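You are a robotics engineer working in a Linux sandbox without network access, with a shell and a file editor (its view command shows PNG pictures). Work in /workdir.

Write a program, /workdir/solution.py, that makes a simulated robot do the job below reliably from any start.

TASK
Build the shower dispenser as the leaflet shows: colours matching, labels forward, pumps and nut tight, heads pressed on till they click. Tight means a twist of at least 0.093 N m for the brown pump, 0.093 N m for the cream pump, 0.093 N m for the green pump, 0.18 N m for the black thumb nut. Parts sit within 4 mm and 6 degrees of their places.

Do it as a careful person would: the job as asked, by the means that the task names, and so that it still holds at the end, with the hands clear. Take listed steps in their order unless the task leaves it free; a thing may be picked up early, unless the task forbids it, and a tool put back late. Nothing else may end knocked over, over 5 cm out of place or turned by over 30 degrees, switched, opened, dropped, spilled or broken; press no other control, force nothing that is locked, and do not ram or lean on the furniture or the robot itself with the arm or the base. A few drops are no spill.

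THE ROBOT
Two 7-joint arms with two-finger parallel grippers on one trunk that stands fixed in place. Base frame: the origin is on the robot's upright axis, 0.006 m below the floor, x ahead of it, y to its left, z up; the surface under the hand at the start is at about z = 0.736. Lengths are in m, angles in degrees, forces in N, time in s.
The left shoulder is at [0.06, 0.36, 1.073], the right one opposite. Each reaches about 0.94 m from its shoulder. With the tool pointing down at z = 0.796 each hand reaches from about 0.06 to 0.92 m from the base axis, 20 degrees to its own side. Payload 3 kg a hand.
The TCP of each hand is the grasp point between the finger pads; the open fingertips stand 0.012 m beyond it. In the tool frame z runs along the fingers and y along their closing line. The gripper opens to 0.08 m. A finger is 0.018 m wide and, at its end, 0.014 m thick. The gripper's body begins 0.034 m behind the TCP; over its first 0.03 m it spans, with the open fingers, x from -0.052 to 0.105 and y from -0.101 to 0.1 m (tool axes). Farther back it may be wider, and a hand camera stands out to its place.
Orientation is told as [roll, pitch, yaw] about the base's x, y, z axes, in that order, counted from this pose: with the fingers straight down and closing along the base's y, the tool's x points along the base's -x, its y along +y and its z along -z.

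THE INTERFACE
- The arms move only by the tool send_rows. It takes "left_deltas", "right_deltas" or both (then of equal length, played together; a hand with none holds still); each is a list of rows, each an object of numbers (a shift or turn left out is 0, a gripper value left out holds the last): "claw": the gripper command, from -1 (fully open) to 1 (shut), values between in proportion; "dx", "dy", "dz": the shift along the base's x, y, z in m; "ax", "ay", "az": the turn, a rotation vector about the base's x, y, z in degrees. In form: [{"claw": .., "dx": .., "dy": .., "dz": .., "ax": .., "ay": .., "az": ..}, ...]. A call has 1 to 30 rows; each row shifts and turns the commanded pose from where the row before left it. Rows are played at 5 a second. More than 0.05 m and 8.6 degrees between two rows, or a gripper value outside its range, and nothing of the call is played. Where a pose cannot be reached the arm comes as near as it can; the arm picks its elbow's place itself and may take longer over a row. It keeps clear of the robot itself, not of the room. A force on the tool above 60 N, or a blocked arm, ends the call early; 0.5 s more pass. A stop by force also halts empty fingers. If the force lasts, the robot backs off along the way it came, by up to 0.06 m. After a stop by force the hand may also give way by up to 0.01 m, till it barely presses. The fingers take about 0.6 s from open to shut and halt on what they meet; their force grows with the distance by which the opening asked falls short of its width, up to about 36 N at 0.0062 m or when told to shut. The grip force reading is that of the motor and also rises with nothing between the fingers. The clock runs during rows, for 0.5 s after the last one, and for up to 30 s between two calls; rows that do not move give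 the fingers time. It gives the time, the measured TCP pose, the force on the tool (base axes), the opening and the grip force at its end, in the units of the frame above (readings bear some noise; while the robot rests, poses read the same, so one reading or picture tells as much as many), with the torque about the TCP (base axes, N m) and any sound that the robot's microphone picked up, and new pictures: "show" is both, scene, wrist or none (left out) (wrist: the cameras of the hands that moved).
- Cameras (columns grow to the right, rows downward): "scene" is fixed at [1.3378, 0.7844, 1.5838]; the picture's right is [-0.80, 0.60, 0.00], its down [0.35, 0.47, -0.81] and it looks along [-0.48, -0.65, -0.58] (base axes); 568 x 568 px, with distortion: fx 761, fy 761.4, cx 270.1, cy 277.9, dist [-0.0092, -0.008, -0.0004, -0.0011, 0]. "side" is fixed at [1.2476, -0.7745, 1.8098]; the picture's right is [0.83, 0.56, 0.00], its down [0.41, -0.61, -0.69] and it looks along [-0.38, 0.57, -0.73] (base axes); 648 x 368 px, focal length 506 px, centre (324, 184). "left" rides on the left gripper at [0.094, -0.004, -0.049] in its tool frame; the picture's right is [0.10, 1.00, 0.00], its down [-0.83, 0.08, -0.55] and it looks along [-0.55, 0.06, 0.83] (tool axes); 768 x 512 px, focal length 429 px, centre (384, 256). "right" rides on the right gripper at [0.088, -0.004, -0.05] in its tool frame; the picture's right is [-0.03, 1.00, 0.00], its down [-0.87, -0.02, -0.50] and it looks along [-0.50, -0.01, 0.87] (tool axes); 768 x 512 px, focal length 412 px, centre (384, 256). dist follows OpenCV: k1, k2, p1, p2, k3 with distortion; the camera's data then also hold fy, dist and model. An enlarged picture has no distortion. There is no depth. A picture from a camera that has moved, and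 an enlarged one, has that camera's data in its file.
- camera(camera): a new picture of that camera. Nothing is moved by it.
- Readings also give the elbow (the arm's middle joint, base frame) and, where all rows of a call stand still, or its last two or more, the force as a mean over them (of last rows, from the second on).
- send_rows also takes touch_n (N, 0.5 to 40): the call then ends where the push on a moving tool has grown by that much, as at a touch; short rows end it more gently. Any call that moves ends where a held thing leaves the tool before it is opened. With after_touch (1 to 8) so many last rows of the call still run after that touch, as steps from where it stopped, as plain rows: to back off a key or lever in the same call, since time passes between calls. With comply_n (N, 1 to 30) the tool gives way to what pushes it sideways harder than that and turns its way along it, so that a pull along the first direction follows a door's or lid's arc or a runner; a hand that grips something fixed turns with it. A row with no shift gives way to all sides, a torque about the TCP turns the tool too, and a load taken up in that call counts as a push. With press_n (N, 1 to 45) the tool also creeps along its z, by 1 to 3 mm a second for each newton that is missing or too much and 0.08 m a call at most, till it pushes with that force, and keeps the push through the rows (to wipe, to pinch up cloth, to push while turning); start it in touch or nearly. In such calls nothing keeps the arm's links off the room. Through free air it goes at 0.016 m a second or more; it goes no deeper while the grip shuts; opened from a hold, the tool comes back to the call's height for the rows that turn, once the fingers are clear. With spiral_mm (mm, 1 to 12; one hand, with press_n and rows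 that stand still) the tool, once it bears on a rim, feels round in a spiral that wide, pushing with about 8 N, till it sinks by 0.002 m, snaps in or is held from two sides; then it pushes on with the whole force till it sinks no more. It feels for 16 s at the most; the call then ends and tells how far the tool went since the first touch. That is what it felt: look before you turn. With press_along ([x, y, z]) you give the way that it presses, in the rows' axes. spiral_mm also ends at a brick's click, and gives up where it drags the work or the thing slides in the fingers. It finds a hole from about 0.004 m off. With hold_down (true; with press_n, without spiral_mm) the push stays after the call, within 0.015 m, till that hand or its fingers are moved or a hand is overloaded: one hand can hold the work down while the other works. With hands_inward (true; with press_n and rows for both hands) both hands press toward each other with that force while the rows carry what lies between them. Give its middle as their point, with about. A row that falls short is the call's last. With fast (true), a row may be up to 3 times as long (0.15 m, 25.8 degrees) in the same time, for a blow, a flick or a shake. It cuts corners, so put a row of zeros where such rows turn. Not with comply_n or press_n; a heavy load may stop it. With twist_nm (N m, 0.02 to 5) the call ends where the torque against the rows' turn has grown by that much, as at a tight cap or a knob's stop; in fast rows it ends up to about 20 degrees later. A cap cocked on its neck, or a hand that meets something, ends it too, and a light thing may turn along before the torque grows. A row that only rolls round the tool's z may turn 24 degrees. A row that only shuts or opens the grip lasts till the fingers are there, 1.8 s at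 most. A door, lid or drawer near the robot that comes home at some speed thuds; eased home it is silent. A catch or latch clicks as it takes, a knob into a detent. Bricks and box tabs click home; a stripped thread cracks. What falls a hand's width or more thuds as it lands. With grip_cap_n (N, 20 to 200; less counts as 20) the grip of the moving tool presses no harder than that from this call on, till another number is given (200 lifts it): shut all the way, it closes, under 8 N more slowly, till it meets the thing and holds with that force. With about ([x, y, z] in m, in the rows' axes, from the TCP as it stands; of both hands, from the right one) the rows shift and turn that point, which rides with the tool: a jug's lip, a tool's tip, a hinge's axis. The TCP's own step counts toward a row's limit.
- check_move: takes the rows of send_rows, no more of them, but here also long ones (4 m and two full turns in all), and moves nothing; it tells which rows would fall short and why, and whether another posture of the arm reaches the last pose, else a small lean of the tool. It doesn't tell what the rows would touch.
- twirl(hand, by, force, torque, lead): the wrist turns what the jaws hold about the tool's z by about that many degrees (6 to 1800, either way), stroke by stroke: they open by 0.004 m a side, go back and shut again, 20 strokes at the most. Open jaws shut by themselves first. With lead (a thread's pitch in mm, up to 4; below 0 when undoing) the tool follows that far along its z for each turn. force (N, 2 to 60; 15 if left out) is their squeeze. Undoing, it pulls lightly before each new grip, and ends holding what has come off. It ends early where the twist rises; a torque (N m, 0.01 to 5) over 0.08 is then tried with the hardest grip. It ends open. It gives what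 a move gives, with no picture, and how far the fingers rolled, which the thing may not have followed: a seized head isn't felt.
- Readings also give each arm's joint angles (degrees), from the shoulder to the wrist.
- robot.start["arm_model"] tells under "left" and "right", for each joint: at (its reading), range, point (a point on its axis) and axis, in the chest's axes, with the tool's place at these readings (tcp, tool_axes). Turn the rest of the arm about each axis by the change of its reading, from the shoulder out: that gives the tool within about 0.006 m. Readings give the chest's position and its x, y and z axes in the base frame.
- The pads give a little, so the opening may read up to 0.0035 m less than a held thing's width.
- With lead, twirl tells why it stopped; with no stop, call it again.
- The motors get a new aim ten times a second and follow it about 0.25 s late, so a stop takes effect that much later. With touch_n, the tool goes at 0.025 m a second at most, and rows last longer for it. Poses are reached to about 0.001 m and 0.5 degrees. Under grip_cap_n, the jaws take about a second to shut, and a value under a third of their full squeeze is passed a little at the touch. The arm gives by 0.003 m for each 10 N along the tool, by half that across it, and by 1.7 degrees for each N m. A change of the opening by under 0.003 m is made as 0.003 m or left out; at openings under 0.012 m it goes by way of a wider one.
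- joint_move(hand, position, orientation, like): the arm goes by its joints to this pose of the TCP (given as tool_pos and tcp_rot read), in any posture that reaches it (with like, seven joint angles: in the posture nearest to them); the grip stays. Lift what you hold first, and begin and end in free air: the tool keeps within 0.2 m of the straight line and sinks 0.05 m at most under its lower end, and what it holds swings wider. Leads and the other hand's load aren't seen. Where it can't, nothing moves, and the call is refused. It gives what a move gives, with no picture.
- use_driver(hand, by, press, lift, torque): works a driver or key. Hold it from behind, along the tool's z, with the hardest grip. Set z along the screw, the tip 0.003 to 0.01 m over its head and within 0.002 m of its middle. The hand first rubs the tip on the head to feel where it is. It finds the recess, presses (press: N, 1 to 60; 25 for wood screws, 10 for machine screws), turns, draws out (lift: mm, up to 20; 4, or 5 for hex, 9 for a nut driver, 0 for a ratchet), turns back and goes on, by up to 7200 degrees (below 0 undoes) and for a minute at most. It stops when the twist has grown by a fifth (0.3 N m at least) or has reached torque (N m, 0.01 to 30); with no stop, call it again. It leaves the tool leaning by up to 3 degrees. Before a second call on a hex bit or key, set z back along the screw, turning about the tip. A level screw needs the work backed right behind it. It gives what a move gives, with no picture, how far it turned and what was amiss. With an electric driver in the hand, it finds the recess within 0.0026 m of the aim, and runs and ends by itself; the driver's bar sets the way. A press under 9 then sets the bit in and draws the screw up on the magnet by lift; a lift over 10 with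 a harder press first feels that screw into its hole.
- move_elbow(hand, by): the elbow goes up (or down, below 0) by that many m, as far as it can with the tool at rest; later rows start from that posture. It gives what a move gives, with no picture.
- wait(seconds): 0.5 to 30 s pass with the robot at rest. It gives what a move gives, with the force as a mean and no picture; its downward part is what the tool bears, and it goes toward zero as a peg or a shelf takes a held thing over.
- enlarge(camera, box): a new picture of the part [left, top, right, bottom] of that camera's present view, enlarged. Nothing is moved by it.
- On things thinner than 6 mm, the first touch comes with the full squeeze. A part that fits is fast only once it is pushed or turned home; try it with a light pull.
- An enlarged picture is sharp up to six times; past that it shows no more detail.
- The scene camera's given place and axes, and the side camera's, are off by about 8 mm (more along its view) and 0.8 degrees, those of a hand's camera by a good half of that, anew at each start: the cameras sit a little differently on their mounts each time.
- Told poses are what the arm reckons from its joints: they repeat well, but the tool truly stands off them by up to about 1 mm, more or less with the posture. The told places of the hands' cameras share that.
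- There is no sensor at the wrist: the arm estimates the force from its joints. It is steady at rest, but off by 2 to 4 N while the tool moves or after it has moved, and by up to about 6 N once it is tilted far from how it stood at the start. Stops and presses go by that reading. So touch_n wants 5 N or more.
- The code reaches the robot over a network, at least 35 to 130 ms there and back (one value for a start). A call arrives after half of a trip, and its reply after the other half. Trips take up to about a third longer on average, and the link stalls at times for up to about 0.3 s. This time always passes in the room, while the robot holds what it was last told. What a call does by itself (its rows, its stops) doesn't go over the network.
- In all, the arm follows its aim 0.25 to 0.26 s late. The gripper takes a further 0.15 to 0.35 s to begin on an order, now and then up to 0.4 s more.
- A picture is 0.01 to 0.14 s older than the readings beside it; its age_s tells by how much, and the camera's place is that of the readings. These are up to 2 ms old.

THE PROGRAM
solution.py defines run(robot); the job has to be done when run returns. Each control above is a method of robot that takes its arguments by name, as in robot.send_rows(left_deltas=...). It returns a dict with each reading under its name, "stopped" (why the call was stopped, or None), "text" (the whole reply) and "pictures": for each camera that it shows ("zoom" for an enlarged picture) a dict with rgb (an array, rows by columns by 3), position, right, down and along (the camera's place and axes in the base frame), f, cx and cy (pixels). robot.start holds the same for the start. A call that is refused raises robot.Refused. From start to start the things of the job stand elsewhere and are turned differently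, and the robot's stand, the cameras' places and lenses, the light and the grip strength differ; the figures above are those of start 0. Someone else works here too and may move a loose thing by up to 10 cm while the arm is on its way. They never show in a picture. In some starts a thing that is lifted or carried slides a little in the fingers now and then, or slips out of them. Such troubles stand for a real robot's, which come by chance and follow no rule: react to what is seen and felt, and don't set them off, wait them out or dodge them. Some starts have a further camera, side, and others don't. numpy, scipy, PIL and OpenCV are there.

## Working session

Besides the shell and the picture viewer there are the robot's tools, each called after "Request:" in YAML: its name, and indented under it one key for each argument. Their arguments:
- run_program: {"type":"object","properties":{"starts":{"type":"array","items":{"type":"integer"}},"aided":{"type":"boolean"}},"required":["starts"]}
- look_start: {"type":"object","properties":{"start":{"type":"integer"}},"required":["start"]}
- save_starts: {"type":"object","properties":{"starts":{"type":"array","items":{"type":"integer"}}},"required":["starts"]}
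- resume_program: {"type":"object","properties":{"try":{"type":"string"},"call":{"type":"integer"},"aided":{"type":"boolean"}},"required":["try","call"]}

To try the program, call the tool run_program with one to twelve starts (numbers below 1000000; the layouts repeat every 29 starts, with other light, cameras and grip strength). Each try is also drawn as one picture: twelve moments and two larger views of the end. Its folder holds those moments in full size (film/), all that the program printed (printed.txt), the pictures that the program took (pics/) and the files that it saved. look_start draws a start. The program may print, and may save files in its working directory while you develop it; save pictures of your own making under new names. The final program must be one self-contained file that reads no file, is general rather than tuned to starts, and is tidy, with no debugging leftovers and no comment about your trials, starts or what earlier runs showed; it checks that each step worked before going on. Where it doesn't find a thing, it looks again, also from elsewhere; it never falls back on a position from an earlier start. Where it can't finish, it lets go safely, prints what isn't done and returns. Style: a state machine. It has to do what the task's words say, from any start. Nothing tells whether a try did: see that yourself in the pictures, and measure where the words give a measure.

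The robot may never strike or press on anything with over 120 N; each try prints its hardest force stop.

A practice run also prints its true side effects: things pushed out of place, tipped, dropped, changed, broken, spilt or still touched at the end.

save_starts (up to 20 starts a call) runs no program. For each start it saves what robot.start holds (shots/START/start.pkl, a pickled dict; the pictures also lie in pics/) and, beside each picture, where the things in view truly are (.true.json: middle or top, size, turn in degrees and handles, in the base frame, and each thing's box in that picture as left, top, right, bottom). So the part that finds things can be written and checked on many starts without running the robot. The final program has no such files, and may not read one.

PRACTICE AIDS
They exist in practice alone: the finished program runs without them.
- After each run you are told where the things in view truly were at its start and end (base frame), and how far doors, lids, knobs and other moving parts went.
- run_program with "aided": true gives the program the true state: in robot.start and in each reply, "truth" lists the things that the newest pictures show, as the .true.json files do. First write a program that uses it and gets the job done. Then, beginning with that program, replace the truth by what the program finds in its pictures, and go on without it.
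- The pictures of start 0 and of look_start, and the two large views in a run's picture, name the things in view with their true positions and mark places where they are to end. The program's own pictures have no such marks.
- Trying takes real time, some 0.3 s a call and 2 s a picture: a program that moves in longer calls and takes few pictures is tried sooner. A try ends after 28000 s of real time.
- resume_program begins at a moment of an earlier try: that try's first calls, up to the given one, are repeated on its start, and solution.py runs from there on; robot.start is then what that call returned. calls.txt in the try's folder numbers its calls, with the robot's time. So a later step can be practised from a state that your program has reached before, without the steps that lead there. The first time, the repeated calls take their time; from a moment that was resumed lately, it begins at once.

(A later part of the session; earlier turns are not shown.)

```bash
cd /workdir; cat src/c_vision.py
```

```text
from b_models import *
# ---------------------------------------------------------------- pictures

class Mount:
    """What is known of one camera: the correction of its told place, and how it shows the board and the table."""

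    def __init__(self):
        self.pose, self.board, self.wood = np.eye(4), np.log([110, 125, 110]), np.array([0.4, 0.24, -0.2])


class View:
    """A picture with its camera."""

    def __init__(self, picture, mount=None, tool=None, width=None):
        self.rgb, self.f = np.ascontiguousarray(picture["rgb"]), picture["f"]
        self.centre = np.array([picture["cx"], picture["cy"]]) - 0.5
        self.size = np.array(self.rgb.shape[1::-1])
        axes = np.array([picture["right"], picture["down"], picture["along"]]).T
        self.told = pose(Rotation.from_matrix(axes).as_matrix(), picture["position"])
        self.mount, self.slack, self.tool, self.width = mount or Mount(), np.zeros(6), tool, width
        self.blinds = [] if tool is None else [Body(gripper_shape(width), tool)]

    @cached_property
    def smooth(self):
        return cv2.GaussianBlur(self.rgb.astype(np.float32), (0, 0), 0.8)

    @property
    def pose(self):
        return nudged(self.told @ self.mount.pose, self.slack)

    @property
    def eye(self):
        return self.pose[:3, 3]

    def project(self, points):
        """Pixels and depths of points."""
        place = self.pose
        local = (points - place[:3, 3]) @ place[:3, :3]
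        return self.centre + self.f * local[..., :2] / np.maximum(local[..., 2:], 1e-3), local[..., 2]

    def within(self, pixels, border=4):
        return ((pixels > border) & (pixels < self.size - 1 - border)).all(-1)

    def sees(self, points, bodies=(), swell=1 * MM):
        seen, eye = self.within(self.project(points)[0]), self.eye
        for body, margin in [(b, 3 * MM) for b in self.blinds] + [(b, swell) for b in bodies]:
            seen[seen] = ~body.hides(points[seen], eye, margin)
        return seen

    def colours(self, points):
        return sample(self.smooth, self.project(points)[0])

    def balance(self, board, wood):
        """Takes the colours at these points of the board and of the table as the measure of all others."""
        if len(board) > 20:
            self.mount.board = np.median(np.log(self.colours(board) + 8), axis=0)
        self.board = self.mount.board
        if len(board) > 20 and len(wood) > 20:
            self.mount.wood = np.median(self.hues(wood), axis=1)
        self.wood = self.mount.wood

    def hues(self, points):
        """Light, redness and blueness at these points, as logarithms against the board's."""
        red, green, blue = np.moveaxis(np.log(self.colours(points) + 8) - self.board, -1, 0)
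        return (red + green + blue) / 3, red - green, blue - green

    def shows(self, colour, points):
        """How likely it is that this colour is what shows at each point."""
        (light, red, blue), (wood_light, wood_red, wood_blue) = self.hues(points), self.wood
        margins = {"green": (-0.08 - red - blue, 0.05 - red, 0.02 - blue),
                   "brown": (red - max(0.2, wood_red - 0.03), (wood_light - 0.15 - light) / 3),
                   "cream": ((light - 0.1) / 3, 0.55 * (wood_red - wood_blue) + 0.04 - red + blue, red + blue - 0.03),
                   "black": ((-0.12 - light) / 3, red + blue - 0.08, blue + 0.05),
                   "steel": (red + blue - 0.07, blue + 0.04, red - 0.02),
                   "blue": (blue - 0.08, 0.04 - red)}[colour]
        return special.expit(np.array(margins) / 0.02).prod(0)

    def fingertips(self):
        """The trace of the camera's own fingertips, which does not depend on where the arm stands."""
        rigid = copy.copy(self)
        rigid.slack, rigid.blinds = np.zeros(6), []
        return traces(Body(fingertip_shape(self.width), self.tool), [rigid])

    @cached_property
    def edge_distances(self):
        """For eight directions, the distance from each pixel to an edge that runs that way, in quarter pixels."""
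        roots = 2 * np.sqrt(cv2.GaussianBlur(self.smooth, (0, 0), 0.7) + 15)
        grey = unit(roots)
        slopes = [cv2.Sobel(roots, -1, *order, scale=0.25) for order in ((1, 0), (0, 1))]
        gx, gy = (2.4 * g - 1.4 * grey * (g * grey).sum(-1, keepdims=True) for g in slopes)
        double = ((gx + 1j * gy) ** 2).mean(-1)
        slope = 100 * np.sqrt(double)
        edges = cv2.Canny(slope.real.astype(np.int16), slope.imag.astype(np.int16), 35, 75, L2gradient=True) > 0
        way = np.angle(-double, deg=True) / 2
        maps = [cv2.distanceTransform(np.uint8(~edges | (np.abs(wrap(way - 22.5 * k, 180)) > 24)), cv2.DIST_L2, 3)
                for k in range(8)]
        return np.uint8(np.minimum(maps, 63) * 4)

    def edges(self, pixels, normals, reach):
        """Offsets along the normals to the likeliest edge within reach pixels, and how clear each is (0 to 1)."""
        steps = np.arange(-np.ceil(reach) - 2, np.ceil(reach) + 2.5)
        aside = np.array([-1.5, 0, 1.5])[:, None, None, None] * (normals[:, ::-1] * [1, -1])[:, None]
        strips = sample(self.smooth, pixels[:, None] + steps[:, None] * normals[:, None] + aside)
        middle = strips.mean(0)
        across = contrast(middle[:, 2:], middle[:, :-2])
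        sideways = contrast(strips[0], strips[2])[:, 2:-2] / 1.5
        before, here, after = across[:, :-2], across[:, 1:-1], across[:, 2:]
        strength = here / np.sqrt(middle[:, 2:-2].mean(-1) + 15)
        clear = ((here >= before) & (here > after) & (here > 1.7 * sideways)) * strength ** 2 / (strength ** 2 + 0.4)
        best = (clear * (1 + 0.1 * np.log1p(strength)) * np.exp(-(steps[2:-2] / reach) ** 2)).argmax(1)
        a, b, c, clear = (values[np.arange(len(best)), best] for values in (before, here, after, clear))
        return steps[best + 2] + np.clip(0.5 * (a - c) / np.minimum(a - 2 * b + c, -1e-6), -0.5, 0.5), clear


def sample(image, pixels):
    flat = np.clip(pixels, -9999, 9999).reshape(-1, 2).astype(np.float32)
    padded = np.vstack([flat, np.zeros((256 - len(flat) % 256, 2), np.float32)]).reshape(-1, 256, 2)
    values = cv2.remap(image, padded, None, cv2.INTER_LINEAR, borderMode=cv2.BORDER_REPLICATE)
    return values.reshape((-1,) + image.shape[2:])[:len(flat)].reshape(pixels.shape[:-1] + image.shape[2:])


def contrast(a, b):
    """How much two colours differ; a change of hue counts for more than a change of light."""
    change, grey = a - b, a + b + 1
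    light = np.einsum("...k,...k", change, grey) ** 2 / np.einsum("...k,...k", grey, grey)
    return np.sqrt(np.maximum(light + 6 * (np.einsum("...k,...k", change, change) - light), 0) / 3)


class Trace:
    """The edges of a body that a view should show."""

    def __init__(self, body, view, others=(), most=400):
        self.body, self.view = body, view
        shape, eye = body.shape, apply(inverse(body.pose), view.eye)
        index = np.flatnonzero(shape.outline(eye))
        index = index[view.within(view.project(apply(body.pose, shape.points[index]))[0])]
        stride = len(index) // most + 1
        index = index[::stride]
        index = index[~shape.hides(shape.points[index], eye)]
        self.index = index[view.sees(apply(body.pose, shape.points[index]), [b for b in others if b is not body])]
        sight = unit(eye - shape.points[self.index])
        self.lengths = shape.lengths[self.index] * norm(np.cross(shape.tangents[self.index], sight))

    def match(self, reach, growth=1.0):
        """Seeks each edge within reach metres of where it should be."""
        body, view = self.body, self.view
        self.points = apply(body.pose, body.shape.points[self.index] * growth)
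        self.pixels, depths = view.project(self.points)
        ahead = view.project(self.points + 1e-4 * body.shape.tangents[self.index] @ body.pose[:3, :3].T)[0]
        self.normals = unit(ahead - self.pixels)[:, ::-1] * [1, -1]
        self.reach = float(np.clip(reach * view.f / np.median(depths), 1.5, 40))
        self.offsets, self.clear = view.edges(self.pixels, self.normals, self.reach)
        spread = 0.35 * self.reach
        self.weights = self.lengths * self.clear / (1 + (self.offsets / spread) ** 2) / (spread + 0.5) ** 2
        slant = ((self.pixels - view.centre) * self.normals).sum(1) / view.f
        self.slopes = np.c_[self.normals, -slant] * (view.f / depths[:, None]) @ view.pose[:3, :3].T
        return self

    def rates(self, origin):
        """Pixels of offset for each unit of a shift, and of a turn about origin."""
        return np.c_[self.slopes, np.cross(self.points - origin, self.slopes)]

    @property
    def hits(self):
        return self.clear * np.exp(-(self.offsets / (0.75 * self.reach)) ** 2)


def traces(body, views, others=(), most=400):
    return [trace for trace in (Trace(body, view, others, most) for view in views) if len(trace.index) > 5]


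def agreement(body, views, others=(), reach=1.5 * MM):
    """The share of the body's edges that the views confirm."""
    matched = [trace.match(reach) for trace in traces(body, views, others)]
    return sum(t.hits @ t.lengths for t in matched) / (sum(t.lengths.sum() for t in matched) + 5)


def likeness(shape, poses, moves, views, others=(), blur=3 * MM):
    """A quick guess of agreement() for each of many poses near one place, after each of these moves."""
    centre = apply(poses, shape.middle).mean(0)
    falloff = np.arange(256, dtype=np.float32) / 4
    hits, total = np.zeros((len(poses), len(moves))), np.full(len(poses), 1e-6)
    for view in views:
        middle, depth = view.project(centre)
        if depth < 0.03 or not view.within(middle, -shape.radius * view.f / depth):
            continue
        eyes = apply(inverse(poses), view.eye)
        weights = shape.outline(eyes) * shape.lengths * np.sqrt(1.001 - (unit(eyes) @ shape.tangents.T) ** 2)
        sums, count = weights.sum(1), 64
        marks = (np.cumsum(sums) - sums)[:, None] + sums[:, None] * (np.arange(count) + 0.5) / count
        index = np.searchsorted(np.cumsum(weights), marks) % weights.shape[1]
        points = apply(poses, shape.points[index])
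        pixels = view.project(points)[0]
        ahead = view.project(apply(poses, (shape.points + 1e-4 * shape.tangents)[index]))[0]
        way = np.round(heading(ahead - pixels) / 22.5).astype(np.int32) % 8
        seen = view.sees(points.reshape(-1, 3), others).reshape(index.shape).astype(np.float32)
        spots = pixels.round().astype(np.int32) @ np.int32([1, view.size[0]]) + way * np.int32(view.size.prod())
        steps = (view.project(centre + moves)[0] - middle).round().astype(np.int32) @ np.int32([1, view.size[0]])
        near = np.exp(-(falloff * np.float32(depth / (blur * view.f))) ** 2)
        found = near[view.edge_distances.take(spots[..., None] + steps, mode="clip")]
        hits += (seen[:, None] @ found)[:, 0]
        total += seen.sum(1)
    return hits / (0.7 * total + 0.3 * total.max() + 5)[:, None]


def likeliest(shape, poses, moves, *sight):
    scores = likeness(shape, poses, moves, *sight) - norm(moves)
    which, move = np.unravel_index(scores.argmax(), scores.shape)
    return shift(moves[move]) @ poses[which]


# How far a body may be off its supposed pose, along and about three axes.
FREE = (0.01, 0.01, 0.01, 0.3, 0.3, 0.3)
LEVEL = (0.01, 0.01, 1e-6, 1e-6, 1e-6, 0.3)
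NUDGED = (0.003, 0.003, 1e-6, 1e-6, 1e-6, 0.05)
SHIFTED = (0.003, 0.003, 0.0003, 1e-6, 1e-6, 1e-6)
PINCHED = np.array([0.002, 0.001, 0.002, 0.02, 0.005, 0.05])


def fit(body, views, reaches, others=(), freedom=FREE, axes=np.eye(3), stretch=False, riders=()):
    """Moves a body, with the riders on it, till its edges lie on those of the views.

    reaches: how far edges are sought (mm), round by round. With stretch the body may also seem larger or
    smaller than its shape; gives that factor.
    """
    first, growth = body.pose, 1.0
    both = np.kron(np.eye(2), axes)
    prior = np.eye(7) * (400 if stretch else 1e14)
    prior[:6, :6] = both @ np.diag(np.array(freedom) ** -2.0) @ both.T
    for reach in reaches:
        shown = [trace for member in (body, *riders) for trace in traces(member, views, others)]
        for _ in range(2):
            normal, pull, origin = prior.copy(), prior[:, :6] @ difference(body.pose, first), body.pose[:3, 3]
            for trace in shown:
                trace.match(reach * MM, growth)
                rates = np.c_[trace.rates(origin), (trace.slopes * (trace.points - origin)).sum(1)]
                normal += rates.T @ (rates * trace.weights[:, None])
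                pull += rates.T @ (trace.weights * trace.offsets)
            step = np.linalg.solve(normal, pull)
            growth += step[6]
            body.move(step, riders)
    return growth


# ---------------------------------------------------------------- the fixture

TABLE_HEIGHT = 0.736
SLACK = np.array([0.5 * MM] * 3 + [0.001] * 3)


def find_board(views):
    """A rough pose of the work board: the large oblong that is greener and darker than the wood round it."""
    cell = 0.008
    xs, ys = np.arange(0.1, 1.3, cell), np.arange(-1.0, 1.0, cell)
    floor = np.stack(np.meshgrid(xs, ys, [TABLE_HEIGHT], indexing="ij"), -1)[:, :, 0]
    votes, counts = np.zeros((2,) + floor.shape[:2], np.float32)
    for view in views:
        pixels = view.project(floor)[0]
        seen = view.within(pixels)
        colour = np.log(sample(cv2.blur(view.smooth, (5, 5)), pixels) + 4)
        green, light = colour[..., 1] - colour[..., 0], colour[..., 0]
        if seen.sum() > 500:
            wood = seen & (light >= np.percentile(light[seen], 60))
            green, light = green - np.median(green[wood]), light - np.median(light[wood])
            votes += seen * np.where((green > 0.07) & (light < -0.25) & (light > -1.4), 1, -1)
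            counts += seen
    votes /= np.maximum(counts, 1)
    patch = np.stack(np.meshgrid(*[np.arange(-55, 56) * cell] * 2, [0], indexing="ij"), -1)[:, :, 0]
    half = np.array([np.ptp(BOARD_X), np.ptp(BOARD_Y)]) * MM / 2
    best = (-np.inf, None)
    for yaw in range(0, 180, 2):
        outside = (np.abs(patch @ turn(Z, yaw)[:3, :2]) - half).max(-1)
        mask = (outside < 0) * 1.0 - ((outside > 0.01) & (outside < 0.06))
        score = cv2.filter2D(votes, -1, (mask / np.abs(mask).sum()).astype(np.float32), borderType=cv2.BORDER_CONSTANT)
        if score.max() > best[0]:
            best = (score.max(), shift(floor.reshape(-1, 3)[score.argmax()]) @ turn(Z, yaw))
    return best[1] if best[0] > 0.25 else None


def calibrate(fixture, views, tips, reaches, others=()):
    """Fits the places of the cameras and, given fingertips to go by, the fixture's pose and size. Gives its growth."""
    mounts = list({id(view.mount): view.mount for view in views}.values())
    growth = 1.0
    for reach in reaches:
        shown = traces(fixture, views, others, 900)
        slack = SLACK if reach < 4 else SLACK / 100
        spreads = np.concatenate([[0.02, 0.02, 0.02, 1e-7, 1e-7, 0.1, 0.05] if tips else [1e-7] * 7]
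                                 + [[0.004] * 3 + [0.01] * 3] * len(mounts) + [slack] * len(shown))
        for _ in range(2):
            normal = np.diag(spreads ** -2.0)
            pull = -normal @ np.concatenate([np.zeros(7)] + [difference(np.eye(4), m.pose) for m in mounts]
                                            + [trace.view.slack for trace in shown])
            for k, trace in enumerate(shown):
                trace.match(reach * MM, growth)
                camera, origin = trace.view.pose, fixture.pose[:3, 3]
                own = -trace.rates(camera[:3, 3])
                rates = np.c_[trace.rates(origin), (trace.slopes * (trace.points - origin)).sum(1),
                              own @ np.kron(np.eye(2), camera[:3, :3]), own]
                at = np.r_[0:7, 7 + 6 * mounts.index(trace.view.mount) + np.arange(6),
                           7 + 6 * (len(mounts) + k) + np.arange(6)]
                normal[np.ix_(at, at)] += rates.T @ (rates * trace.weights[:, None])
                pull[at] += rates.T @ (trace.weights * trace.offsets)
            for trace in tips:
                camera = trace.match(MM).view.pose
                rates = -trace.rates(camera[:3, 3]) @ np.kron(np.eye(2), camera[:3, :3])
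                at = 7 + 6 * mounts.index(trace.view.mount) + np.arange(6)
                normal[np.ix_(at, at)] += rates.T @ (rates * trace.weights[:, None])
                pull[at] += rates.T @ (trace.weights * trace.offsets)
            step = np.linalg.solve(normal, pull)
            fixture.pose, growth = nudged(fixture.pose, step), growth * (1 + step[6])
            steps = step[7:].reshape(-1, 6)
            for mount, move in zip(mounts, steps):
                mount.pose = mount.pose @ nudged(np.eye(4), move)
            for trace, move in zip(shown, steps[len(mounts):]):
                trace.view.slack = trace.view.slack + move
    return growth


def seat_camera(tips):
    """Shifts a hand's camera till it sees its own fingertips where they are."""
    body, mount = tips[0].body, tips[0].view.mount
    mount.pose = np.eye(4)
    depths, moves = box([0], [0], np.arange(-18, 19) * MM), box(*[np.arange(-14, 14, 0.5) * MM] * 2, [0])
    score = -(norm(depths[:, None] + moves) / 0.04) ** 2 * len(tips)
    for trace in tips:
        axes = trace.view.pose[:3, :3].T
        score += likeness(body.shape, shift(depths @ axes) @ trace.body.pose, moves @ axes, [trace.view], blur=0.6 * MM)
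    depth, move = np.unravel_index(score.argmax(), score.shape)
    mount.pose = shift(-depths[depth] - moves[move])


def find_fixture(rough, views):
    """The fixture and the kit's scale, or None. This calibrates the cameras of the views."""
    tips = [trace for view in views for trace in view.fingertips()]
    for least, scale in itertools.product((0.68, 0.55), (1.0, 1.06, 0.95)):
        for view in views:
            view.slack = np.zeros(6)
        for mount in {trace.view.mount for trace in tips}:
            seat_camera([trace for trace in tips if trace.view.mount is mount])
        board = Body(board_shape(scale), rough @ shift([0, -np.mean(BOARD_Y) * MM, 0]))
        for reaches in ((35, 25, 18), (15, 12, 8, 5)):
            scale *= calibrate(board, views, tips, reaches)
            board.shape = board_shape(scale)
        shape = fixture_shape(scale)
        ways = [Body(shape, about(board.middle, turn(Z, yaw)) @ board.pose) for yaw in (0, 180)]
        fixture = max(ways, key=lambda body: agreement(body, views, reach=5 * MM))
        for reaches in ((8, 6, 4), (3, 2, 1.2)):
            scale *= calibrate(fixture, views, tips, reaches)
            fixture.shape = fixture_shape(scale)
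        if agreement(fixture, views) > least:
            return fixture, scale
    return None


# ---------------------------------------------------------------- the things round the board

def edge_support(starts, ends, views):
    """How well the views show a straight edge between each of these pairs of points."""
    points = np.linspace(*np.broadcast_arrays(starts, ends), 24)
    hits = total = 0
    for view in views:
        pixels = view.project(points)[0]
        seen = view.within(pixels)
        way = np.round(heading(pixels[-1] - pixels[0]) / 22.5).astype(int) % 8
        column, row = np.moveaxis(np.clip(pixels.round(), 0, view.size - 1).astype(int), -1, 0)
        hits = hits + (seen * np.exp(-(view.edge_distances[way, row, column] / 8) ** 2)).sum(0)
        total = total + seen.sum(0)
    return hits / (total + 20)


def find_leaflet(table, views):
    """The leaflet on its stand behind the board. table is the fixture's frame, lowered to the table's top."""
    places = table @ shift(box([0], np.arange(0.125, 0.3, 0.002), [0]))[:, None] @ turn(Z, np.arange(-15, 15, 0.5))
    support = edge_support(apply(places, -0.17 * X), apply(places, 0.17 * X), views)
    foot = places[np.unravel_index(support.argmax(), support.shape)]
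    ends = []
    for side in (-1, 1):
        corners = box(side * np.arange(0.08, 0.36, 0.001), [0], [0])
        support = edge_support(apply(foot, corners), apply(foot, corners + [0, 0.11, 0.204]), views)
        ends.append(corners[np.flatnonzero(support > 0.55 * support.max())[-1], 0] - side * 1.5 * MM)
    scale = (ends[1] - ends[0]) / 0.391
    leaflet = Body(leaflet_shape(scale), foot @ shift([np.mean(ends), 0.086 * scale, 0]))
    leaflet.shape = leaflet_shape(scale * fit(leaflet, views, (4, 3), freedom=LEVEL, stretch=True))
    return leaflet if 0.85 < scale < 1.35 else None


def find_basket(table, views):
    """The basket, by its rim round the blue cloth in it."""
    cells = box(np.arange(-0.9, 0.9, 0.01), np.arange(-0.4, 0.4, 0.01), [0.04])
    blue = np.zeros(len(cells))
    for view in (view for view in views if view.tool is not None):
        blue += view.sees(apply(table, cells)) * (view.shows("blue", apply(table, cells)) - 0.5)
    if (blue > 0).sum() < 30:
        return None
    cloth = np.median(cells[blue > 0], axis=0) * [1, 1, 0]
    offsets, heights, best = np.arange(0.08, 0.2, 0.0015), np.arange(0.072, 0.105, 0.002), (0, None)
    for yaw in np.arange(-10, 11):
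        place = table @ shift(cloth) @ turn(Z, yaw)
        sides, middles = place @ turn(Z, [0, 90, 180, 270]), box(offsets, [0], heights)
        support = edge_support(apply(sides, middles - 0.08 * Y), apply(sides, middles + 0.08 * Y), views)
        likely = np.abs(offsets - np.array([0.12, 0.155, 0.12, 0.155])[:, None]) < 0.04
        support = (support.reshape(4, len(offsets), -1) + 0.3 * offsets[:, None]) * likely[..., None]
        score = support.max(1).sum(0)
        if score.max() > best[0]:
            east, north, west, south = offsets[support[..., score.argmax()].argmax(1)] + 2 * MM
            shape = basket_shape((east + west) / 2 / MM, (north + south) / 2 / MM, heights[score.argmax()] / MM + 1)
            best = (score.max(), Body(shape, place @ shift([(east - west) / 2, (north - south) / 2, 0])))
    return best[1]
```

```bash
cd /workdir; cat src/d_scene.py
```

```text
from c_vision import *
# ---------------------------------------------------------------- the scene

class Obstacles:
    """Points to keep clear of, above a ground whose height is given by a function."""

    FAR = 0.025

    def __init__(self, points, ground=lambda points: -1):
        self.points, self.ground = points, ground
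        self.tree = cKDTree(points, balanced_tree=False, compact_nodes=False)

    def gaps(self, centres, radii):
        """The least gap that each group of balls leaves."""
        distance = self.tree.query(centres, distance_upper_bound=np.max(radii) + self.FAR, eps=0.02)[0]
        return (np.minimum(distance, centres[..., 2] - self.ground(centres)) - radii).min(-1, initial=self.FAR)


class Part(Body):
    """A loose part of the kit. Its pose is None while it is not known where it is."""

    def __init__(self, kind, colour, shape):
        super().__init__(shape)
        self.kind, self.colour, self.name = kind, colour, f"{colour} {kind}"
        self.round, self.faced = kind in ("pump", "nut"), kind != "bottle"
        self.handled = self.fastened = self.done = self.sought = False
        self.tries, self.last_seen, self.hope = 0, None, None
        self.clarity = 0.45 if self.name == "green head" else 0.62
        self.core = (shape.solids[0].min(0) + shape.solids[0].max(0)) / 2

    @property
    def centre(self):
        return apply(self.pose, self.core)

    def lose(self):
        self.last_seen, self.pose = self.centre, None

    def lies(self):
        """The orientations in which the part can rest, as poses that put its core at the origin."""
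        side = turn(X, 90)
        ways = {"bottle": [(np.eye(4), 90, 10), (side, 360, 10), (turn(X, 55), 360, 15)],
                "pump": [(side, 360, 6), (turn(X, 79), 360, 6), (np.eye(4), 1, 1)],
                "plate": [(np.eye(4), 360, 4), (turn(X, 171), 360, 4)],
                "nut": [(np.eye(4), 1, 1), (side, 180, 20)],
                "head": [(way, 360, 15) for way in [*turn(X, [0, -25, 25, 180]), *side @ turn(Z, [-76, 76])]]}
        turns = [turn(Z, np.arange(0, span, step)) @ way for way, span, step in ways[self.kind]]
        return np.concatenate(turns) @ shift(-self.core)


class Scene:
    """What is known about the things on the table."""

    def __init__(self):
        self.fixture, self.furniture, self.parts, self.order = None, [], {}, COLOURS
        self.random, self.mishaps = np.random.default_rng(0), []

    def furnish(self, fixture, scale):
        self.fixture = Body(Shape(*bench_pieces(), scale, spacing=4, grain=3), fixture.pose)
        self.holder = Body(Shape(*holder_pieces(), scale, spacing=3, grain=3), fixture.pose)
        self.furniture, self.unit = [self.fixture, self.holder], scale * MM
        self.table = fixture.pose @ shift(-Z * BOARD_DEPTH * self.unit)
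        for kind, make in PART_SHAPES.items():
            shape = make(scale)
            for colour in {"plate": ["steel"], "nut": ["black"]}.get(kind, COLOURS):
                self.parts[kind, colour] = Part(kind, colour, shape)

    def at(self, millimetres):
        """Points of the fixture."""
        return apply(self.fixture.pose, np.asarray(millimetres) * self.unit)

    def seat(self, part):
        """The pose of a part in the finished dispenser."""
        if part.kind in ("plate", "nut"):
            point = {"plate": [0, POCKETS[1, 1], POST[2]], "nut": POST + Z * PLATE}[part.kind]
        else:
            point = POCKETS[self.order.index(part.colour)] + Z * SEAT_HEIGHTS[part.kind]
        return self.holder.pose @ shift(np.array(point) * self.unit)

    def misfit(self, part):
        """How far a part is beside its seat and above it, in millimetres, and by how many degrees it is turned."""
        local = inverse(self.seat(part)) @ part.pose
        point = (POST[1] - POCKETS[1, 1]) * Y * (part.kind == "plate")
        offset = apply(local, point * self.unit) / self.unit - point
        return norm(offset[:2]), offset[2], max(tilt(local), 0 if part.round else abs(heading(local[:3, 0])))

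    def bodies(self, without=()):
        return [body for body in (*self.furniture, *self.parts.values()) if body.pose is not None and body not in without]

    def loose(self):
        return [part for part in self.parts.values() if part.pose is not None and not part.done]

    def supposing(self, places):
        """A copy of the scene in which some parts have these other places, or none."""
        other = copy.copy(self)
        other.parts = {key: copy.copy(part) if part in places else part for key, part in self.parts.items()}
        for part, place in places.items():
            other.parts[part.kind, part.colour].pose = place
        return other

    def holds(self, point):
        """Whether a point lies over the holder or a hole of the rack."""
        over_holder = (np.abs(apply(inverse(self.holder.pose), point)[:2]) < np.array([95, 45]) * self.unit).all()
        return over_holder or norm(self.at(RACK_HOLES) - point).min() < 0.015

    def dread(self, tools):
        """A cost for tool poses that are like those at which something has gone wrong."""
        return sum(1.2 * np.exp(-apart(tools, mishap, 0.03, 25) ** 2) for mishap in self.mishaps if tools.size)

    def ground(self, points, overhang=0):
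        """The height of the board, for points up to so many millimetres beyond its edge, or else of the table."""
        if self.fixture is None:
            return TABLE_HEIGHT + 0.29
        x, y = np.moveaxis((points - self.fixture.pose[:3, 3]) @ self.fixture.pose[:3, :2] / self.unit, -1, 0)
        inside = (np.abs(x) < BOARD_X[1] + overhang) & (y > BOARD_Y[0] - overhang) & (y < BOARD_Y[1] + overhang)
        return np.where(inside, self.fixture.pose[2, 3], self.table[2, 3])

    def obstacles(self, without=()):
        skins = [apply(body.pose, body.shape.skin) for body in self.bodies(without)]
        return Obstacles(np.vstack(skins + [np.zeros((1, 3))]), self.ground)

    def clearance(self, points, without=(), most=0.015):
        """The least gap from each group of points to the bodies; below zero where it sinks into one."""
        return np.min([body.clearances(points, most).min(-1) for body in self.bodies(without)], axis=0)

    def balance(self, view):
        if self.fixture is None:
            return view
        board = self.at(box(np.linspace(*BOARD_X, 90), np.linspace(*BOARD_Y, 36), [2]))
        wood = self.at(box(np.linspace(-400, 400, 60), (-260, -230, -200, -185, 125, 140, 155), [2 - BOARD_DEPTH]))
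        view.balance(*(spots[view.sees(spots, self.bodies())] for spots in (board, wood)))
        return view

    # -- finding parts

    def tint(self, colour, points, views, others, doubt=0.1):
        """How surely each point shows this colour in all views that see it."""
        total = count = 0
        for view in views:
            seen = view.sees(points, others)
            total, count = total + seen * np.sqrt(view.shows(colour, points)), count + seen
        return (total / (count + doubt)) ** 2

    def seeds(self, part, views, near, radius):
        """Places where the part may rest, since its colour stands out just above them; the likeliest first."""
        size, height = {"bottle": (0.02, 0.024), "plate": (0.04, 0.004)}.get(part.kind, (0.01, 0.012))
        step, others = size / 2.5, self.bodies([part])
        span = np.arange(-radius, radius, step)
        cells = box(span, span, [0]) + near
        cells[:, 2] = self.ground(cells, 45 * (part.kind == "plate"))
        tint = np.zeros(len(cells))
        local = np.abs(apply(inverse(self.table), cells)[:, :2]) / [0.42, 0.26]
        remoteness = np.clip(local.max(1), 1, None)
        close = (local < [1.6, 1.35]).all(1)
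        tint[close] = self.tint(part.colour, cells[close] + height * Z, views, others, 1.0)
        tint = tint.reshape(len(span), -1)
        blob = ndimage.gaussian_filter(tint, 1.3) - 0.9 * ndimage.gaussian_filter(tint, 5)
        peaks = np.flatnonzero((blob == ndimage.maximum_filter(blob, 7)) & (blob > 0.025))
        seeds = list(cells[peaks[np.argsort(-blob.ravel()[peaks] / remoteness[peaks] ** 3)]])
        perches = list(self.at(RACK_HOLES + Z * TUBE_END)) * (part.kind == "pump")
        if part.handled:
            tops = thinned(self.obstacles([part, *self.furniture[2:]]).points, 0.006)
            tops = tops[(tops[:, 2] > self.ground(tops) + 0.01) & (norm((tops - near)[:, :2]) < radius)]
            tint = self.tint(part.colour, tops + height * Z, views, others, 1.0)
            perches += list(thinned(tops[np.argsort(-tint)[:min(30, (tint > 0.15).sum())]], 0.03)[:3])
        return seeds[:1] + perches + seeds[1:24]

    def lift(self, part):
        """How far the part is above the ground."""
        corners = apply(part.pose, part.shape.corners)
        return np.percentile(corners[:, 2] - self.ground(corners), 3)

    def sunk(self, part, place, depth):
        """Whether a part at this place would be that deep in the furniture or in what is already built."""
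        if part.kind == "bottle" and self.holds(place[:3, 3]):
            return False
        return self.clearance(apply(place, part.shape.solids[0]), [part] + self.loose()) < -depth

    def credit(self, part, views):
        """How well the views bear out the part's outline and colour at its pose."""
        if self.lift(part) < -5 * MM or self.sunk(part, part.pose, 4.5 * MM):
            return 0
        others, solid = self.bodies([part]), part.shape.solids[0]
        inner = apply(part.pose, part.core + 0.6 * (solid - part.core)[::len(solid) // 40 + 1])
        sights = np.array([view.sees(inner, others) for view in views])
        seen, lone = sights.any(0), sights.any(1).sum() < min(2, len(views))
        tint = self.tint(part.colour, inner[seen], views, others).mean() if seen.any() else 0
        return agreement(part, views, others) * min(1 - 0.25 * lone, 0.4 + 1.5 * tint, 0.6 + seen.mean())

    def bore_shows(self, head, views):
        """Whether the upper end of a head is dark in its middle, as its underside is."""
        end = (HEAD + 0.5 if tilt(head.pose) < 90 else -0.5)
        points = apply(head.pose, np.vstack([ring(1, end, sides=8), ring(7, end, sides=8)]) * self.unit)
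        lights = [view.hues(points)[0] for view in views if view.sees(points, self.bodies(), 0).all()]
        return sum(np.median(light[8:]) - light[:8].mean() - 0.2 for light in lights) > 0

    def seems_flipped(self, part, views):
        """Whether a head or the nut, whose outlines hardly tell it, lies the other way up than supposed."""
        upward = part.pose[2, 2]
        if part.kind == "head" and abs(upward) > 0.7:
            return self.bore_shows(part, views) == (upward > 0)
        return part.kind == "nut" and abs(upward) > 0.95 and 2.8 * MM < -upward * self.lift(part) < 7 * MM

    def refine(self, part, guess, views):
        """Fits the part from a close guess. Gives its credit and its pose."""
        part.pose, others = guess, self.bodies([part])
        fit(part, views, (4, 2.5, 1.5), others)
        if self.seems_flipped(part, views):
            part.pose = part.pose @ about(part.core, turn(Y, 180))
            fit(part, views, (4, 2.5, 1.5), others)
        return self.credit(part, views), part.pose

    def settle(self, part, guess, views):
        """Like refine(), from a rough guess."""
        for blur in (4 * MM, 3 * MM):
            spins = self.random.normal(size=(60, 3)) * 2.2 * blur / part.shape.radius * (np.arange(60) > 0)[:, None]
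            poses = about(apply(guess, part.core), pose(Rotation.from_rotvec(spins).as_matrix())) @ guess
            guess = likeliest(part.shape, poses, box(*[np.arange(-2, 3) * 0.7 * blur] * 3), views,
                              self.bodies([part]), blur)
        return self.refine(part, guess, views)

    def guesses(self, part, seed, views):
        """The three best poses for a part that rests near the seed, each with its score."""
        lies, found = part.lies(), []
        blur, count = {"bottle": (4.5 * MM, 7), "plate": (5 * MM, 14)}.get(part.kind, (3 * MM, 4))
        moves = box(*[np.arange(-count, count + 1) * blur] * 2, [0])
        poses = shift(seed - np.outer(apply(lies, part.shape.corners)[..., 2].min(1), Z)) @ lies
        scores = likeness(part.shape, poses, moves, views, self.bodies([part]), blur)
        for _ in range(3):
            which, move = np.unravel_index(scores.argmax(), scores.shape)
            found.append((scores[which, move], shift(moves[move]) @ poses[which]))
            scores[norm(difference(poses, poses[which])[:, 3:]) < 0.7] = 0
        return [(score, place) for score, place in found if not self.sunk(part, place, 0.01)]

    def find(self, part, views):
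        """Seeks a part: round where it should be, or else all over the table. Tells whether it was found."""
        before, found = part.pose, [(0.7 * part.clarity, None)]
        seeds = self.seeds(part, views, *((self.fixture.middle, 0.65) if before is None else (part.centre, 0.15)))
        if before is not None:
            credit, place = self.refine(part, before, views)
            found.append((credit + 0.04, place))
        if part.handled and found[-1][0] < part.clarity:
            found += [self.refine(part, shift(rise * MM * Z) @ self.seat(part), views) for rise in (0, 5, 10)]
        for first in range(0, len(seeds), 4):
            guesses = [guess for seed in seeds[first:first + 4] for guess in self.guesses(part, seed, views)]
            guesses.sort(key=lambda guess: -guess[0])
            found += [self.settle(part, guess, views) for score, guess in guesses[:4]
                      if score > max(0.8 * guesses[0][0], 0.2)]
            if max(credit for credit, _ in found) > part.clarity:
                break
        part.pose = max(found, key=lambda item: item[0])[1]
        if before is not None:
            part.last_seen = apply(before, part.core)
        if part.kind == "bottle":
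            self.keep_face(part, before)
        if part.pose is not None and part.kind != "pump" and abs(self.lift(part)) < 3 * MM \
                and np.radians(tilt(part.pose)) * part.shape.radius < 3 * MM:
            part.pose = about(part.centre, swing(part.pose[:3, 2], Z)) @ part.pose
            part.pose = shift(-Z * self.lift(part)) @ part.pose
        return part.pose is not None

    def follow(self, body, views, riders=()):
        """The step by which a body that slides on the table, with its riders, has moved from where it should be."""
        def tried(start, reaches, freedom, doubt):
            body.move(difference(before, start), riders)
            fit(body, views, reaches, others, freedom, riders=riders)
            found = agreement(body, views, others) - doubt, body.pose
            body.move(difference(body.pose, before), riders)
            return found

        others, before = self.bodies([body]), body.pose
        places = [(max(agreement(body, views, others), 0.4), before), tried(before, (4, 2.5, 1.5), NUDGED, 0)]
        if places[-1][0] < 0.55 and any(view.sees(apply(before, body.shape.points)).mean() > 0.3 for view in views):
            places.append(tried(before, (25, 15, 8, 4, 2), LEVEL, 0.15))
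            if places[-1][0] < 0.55 and body is self.holder:
                places.append(tried(self.scan(body, views, self.bodies([body, *riders])), (10, 6, 4, 2), LEVEL, 0.15))
        return difference(before, max(places, key=lambda item: item[0])[1])

    @staticmethod
    def scan(body, views, others):
        """A rough pose for a body that has been moved by up to a hand's width."""
        turns, found = about(body.middle, turn(Z, np.arange(-40, 41, 5))) @ body.pose, []
        moves = box(*[np.arange(-3, 4) * 6 * MM] * 2, [0])
        for offset in box(*[np.arange(-2, 3) * 42 * MM] * 2, [0]):
            scores = likeness(body.shape, shift(offset) @ turns, moves, views, others, 4 * MM)
            which, move = np.unravel_index(scores.argmax(), scores.shape)
            found.append((scores.max(), shift(offset + moves[move]) @ turns[which]))
        return max(found, key=lambda item: item[0])[1]

    def track(self, views):
        """Follows the board and the holder, which slide when they are pushed, and what stands on them."""
        built = [part for part in self.parts.values() if part.done]
        lying = [part for part in self.loose() if self.lift(part) < 0.01 and self.ground(part.centre) > self.table[2, 3]]
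        self.fixture.move(self.follow(self.fixture, views), [self.holder] + built + lying)
        self.holder.move(self.follow(self.holder, views, built), built)

    def opening(self, part):
        """A point just over the neck, stem or stud that takes a part."""
        if part.kind in ("plate", "nut"):
            return apply(self.holder.pose, np.r_[POST[:2], STUD_TOP + 2] * self.unit)
        height = MOUTH if part.kind == "pump" else SEAT_HEIGHTS["pump"] + STEM_TOP
        return apply(self.seat(self.parts["bottle", part.colour]), (height + 3) * Z * self.unit)

    def sight_seat(self, part, views):
        """The seat of a part in the hand, shifted to where the views show the neck, stem or stud that takes it."""
        scene = self.supposing({part: None})
        scene.track(views)
        if part.kind == "bottle":
            return self.seat(part)
        taker = self.parts.get(({"pump": "bottle", "head": "pump"}.get(part.kind), part.colour))
        mate = Body(taker.shape, self.seat(taker)) if taker else Body(stud_shape(self.unit / MM), self.holder.pose)
        before = mate.middle
        fit(mate, views, (3, 2, 1, 0.6), scene.bodies([taker or self.holder]), SHIFTED)
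        return shift((mate.middle - before) * [1, 1, 0]) @ self.seat(part)

    def review(self, views, subject):
        """Follows whatever else has moved, among the things that these views of a subject show well."""
        self.track(views)
        for part in (part for part in self.loose() if part is not subject):
            skin, others = apply(part.pose, part.shape.skin[::20]), self.bodies([part])
            in_view = all(view.sees(skin, others).mean() > 0.7 for view in views)
            if in_view and self.credit(part, views) < 0.6 * part.clarity:
                self.find(part, views)

    # -- print and colours

    def read_order(self, views):
        """Which colour goes into which pocket, by the tags on the holder's front."""
        tags = [apply(self.holder.pose, box(x + np.linspace(-20, 20, 9), [TAG_Y], (16, 31)) * self.unit)
                for x in POCKETS[:, 0]]
        tints = {colour: [self.tint(colour, tag, views, self.bodies()).mean() for tag in tags] for colour in COLOURS}
        self.order = max(itertools.permutations(COLOURS),
                         key=lambda order: sum(tints[colour][k] for k, colour in enumerate(order)))

    @staticmethod
    def keep_face(bottle, before):
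        """A bottle's label is still known to be on the same face only if the bottle is much where it was."""
        bottle.faced &= before is not None and bottle.pose is not None
        if bottle.faced:
            ways = bottle.pose @ turn(Z, SQUARE)
            changes = apart(ways, before, 0.015, 23)
            bottle.pose, bottle.faced = ways[changes.argmin()], bool(changes.min() < 1)

    def read_label(self, bottle, views):
        """Turns a bottle's frame to where its label is. Gives the normals of the faces that are still in doubt."""
        faces, strengths = bottle.pose @ turn(Z, SQUARE), np.full(4, np.nan)
        heights = np.add.outer(LABEL_ROWS, np.add.outer((-1.5, 0, 1.5), (-0.7, 0, 0.7)))
        patch = box(np.arange(-13, 13, 0.5), [-BOTTLE_HALF], heights.ravel()) * self.unit
        for (k, face), view in itertools.product(enumerate(faces), views):
            points = apply(face, patch)
            if angle(view.eye - points.mean(0), -face[:3, 1]) < 68 and view.sees(points[::37], self.bodies([bottle])).all():
                light = view.hues(points)[0].reshape(-1, *heights.shape).mean((0, 3))
                below, name, above = light * (-4 if bottle.colour == "cream" else 1)
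                strengths[k] = np.fmax(strengths[k], (name - np.maximum(below, above)).max())
        unseen = np.isnan(strengths)
        if (strengths > 0.1).any() or unseen.sum() <= 1:
            bottle.pose, bottle.faced = faces[np.where(unseen, 0.1, strengths).argmax()], True
        elif not unseen[0]:
            bottle.faced = False
        return -faces[unseen & (not bottle.faced), :3, 1]
```

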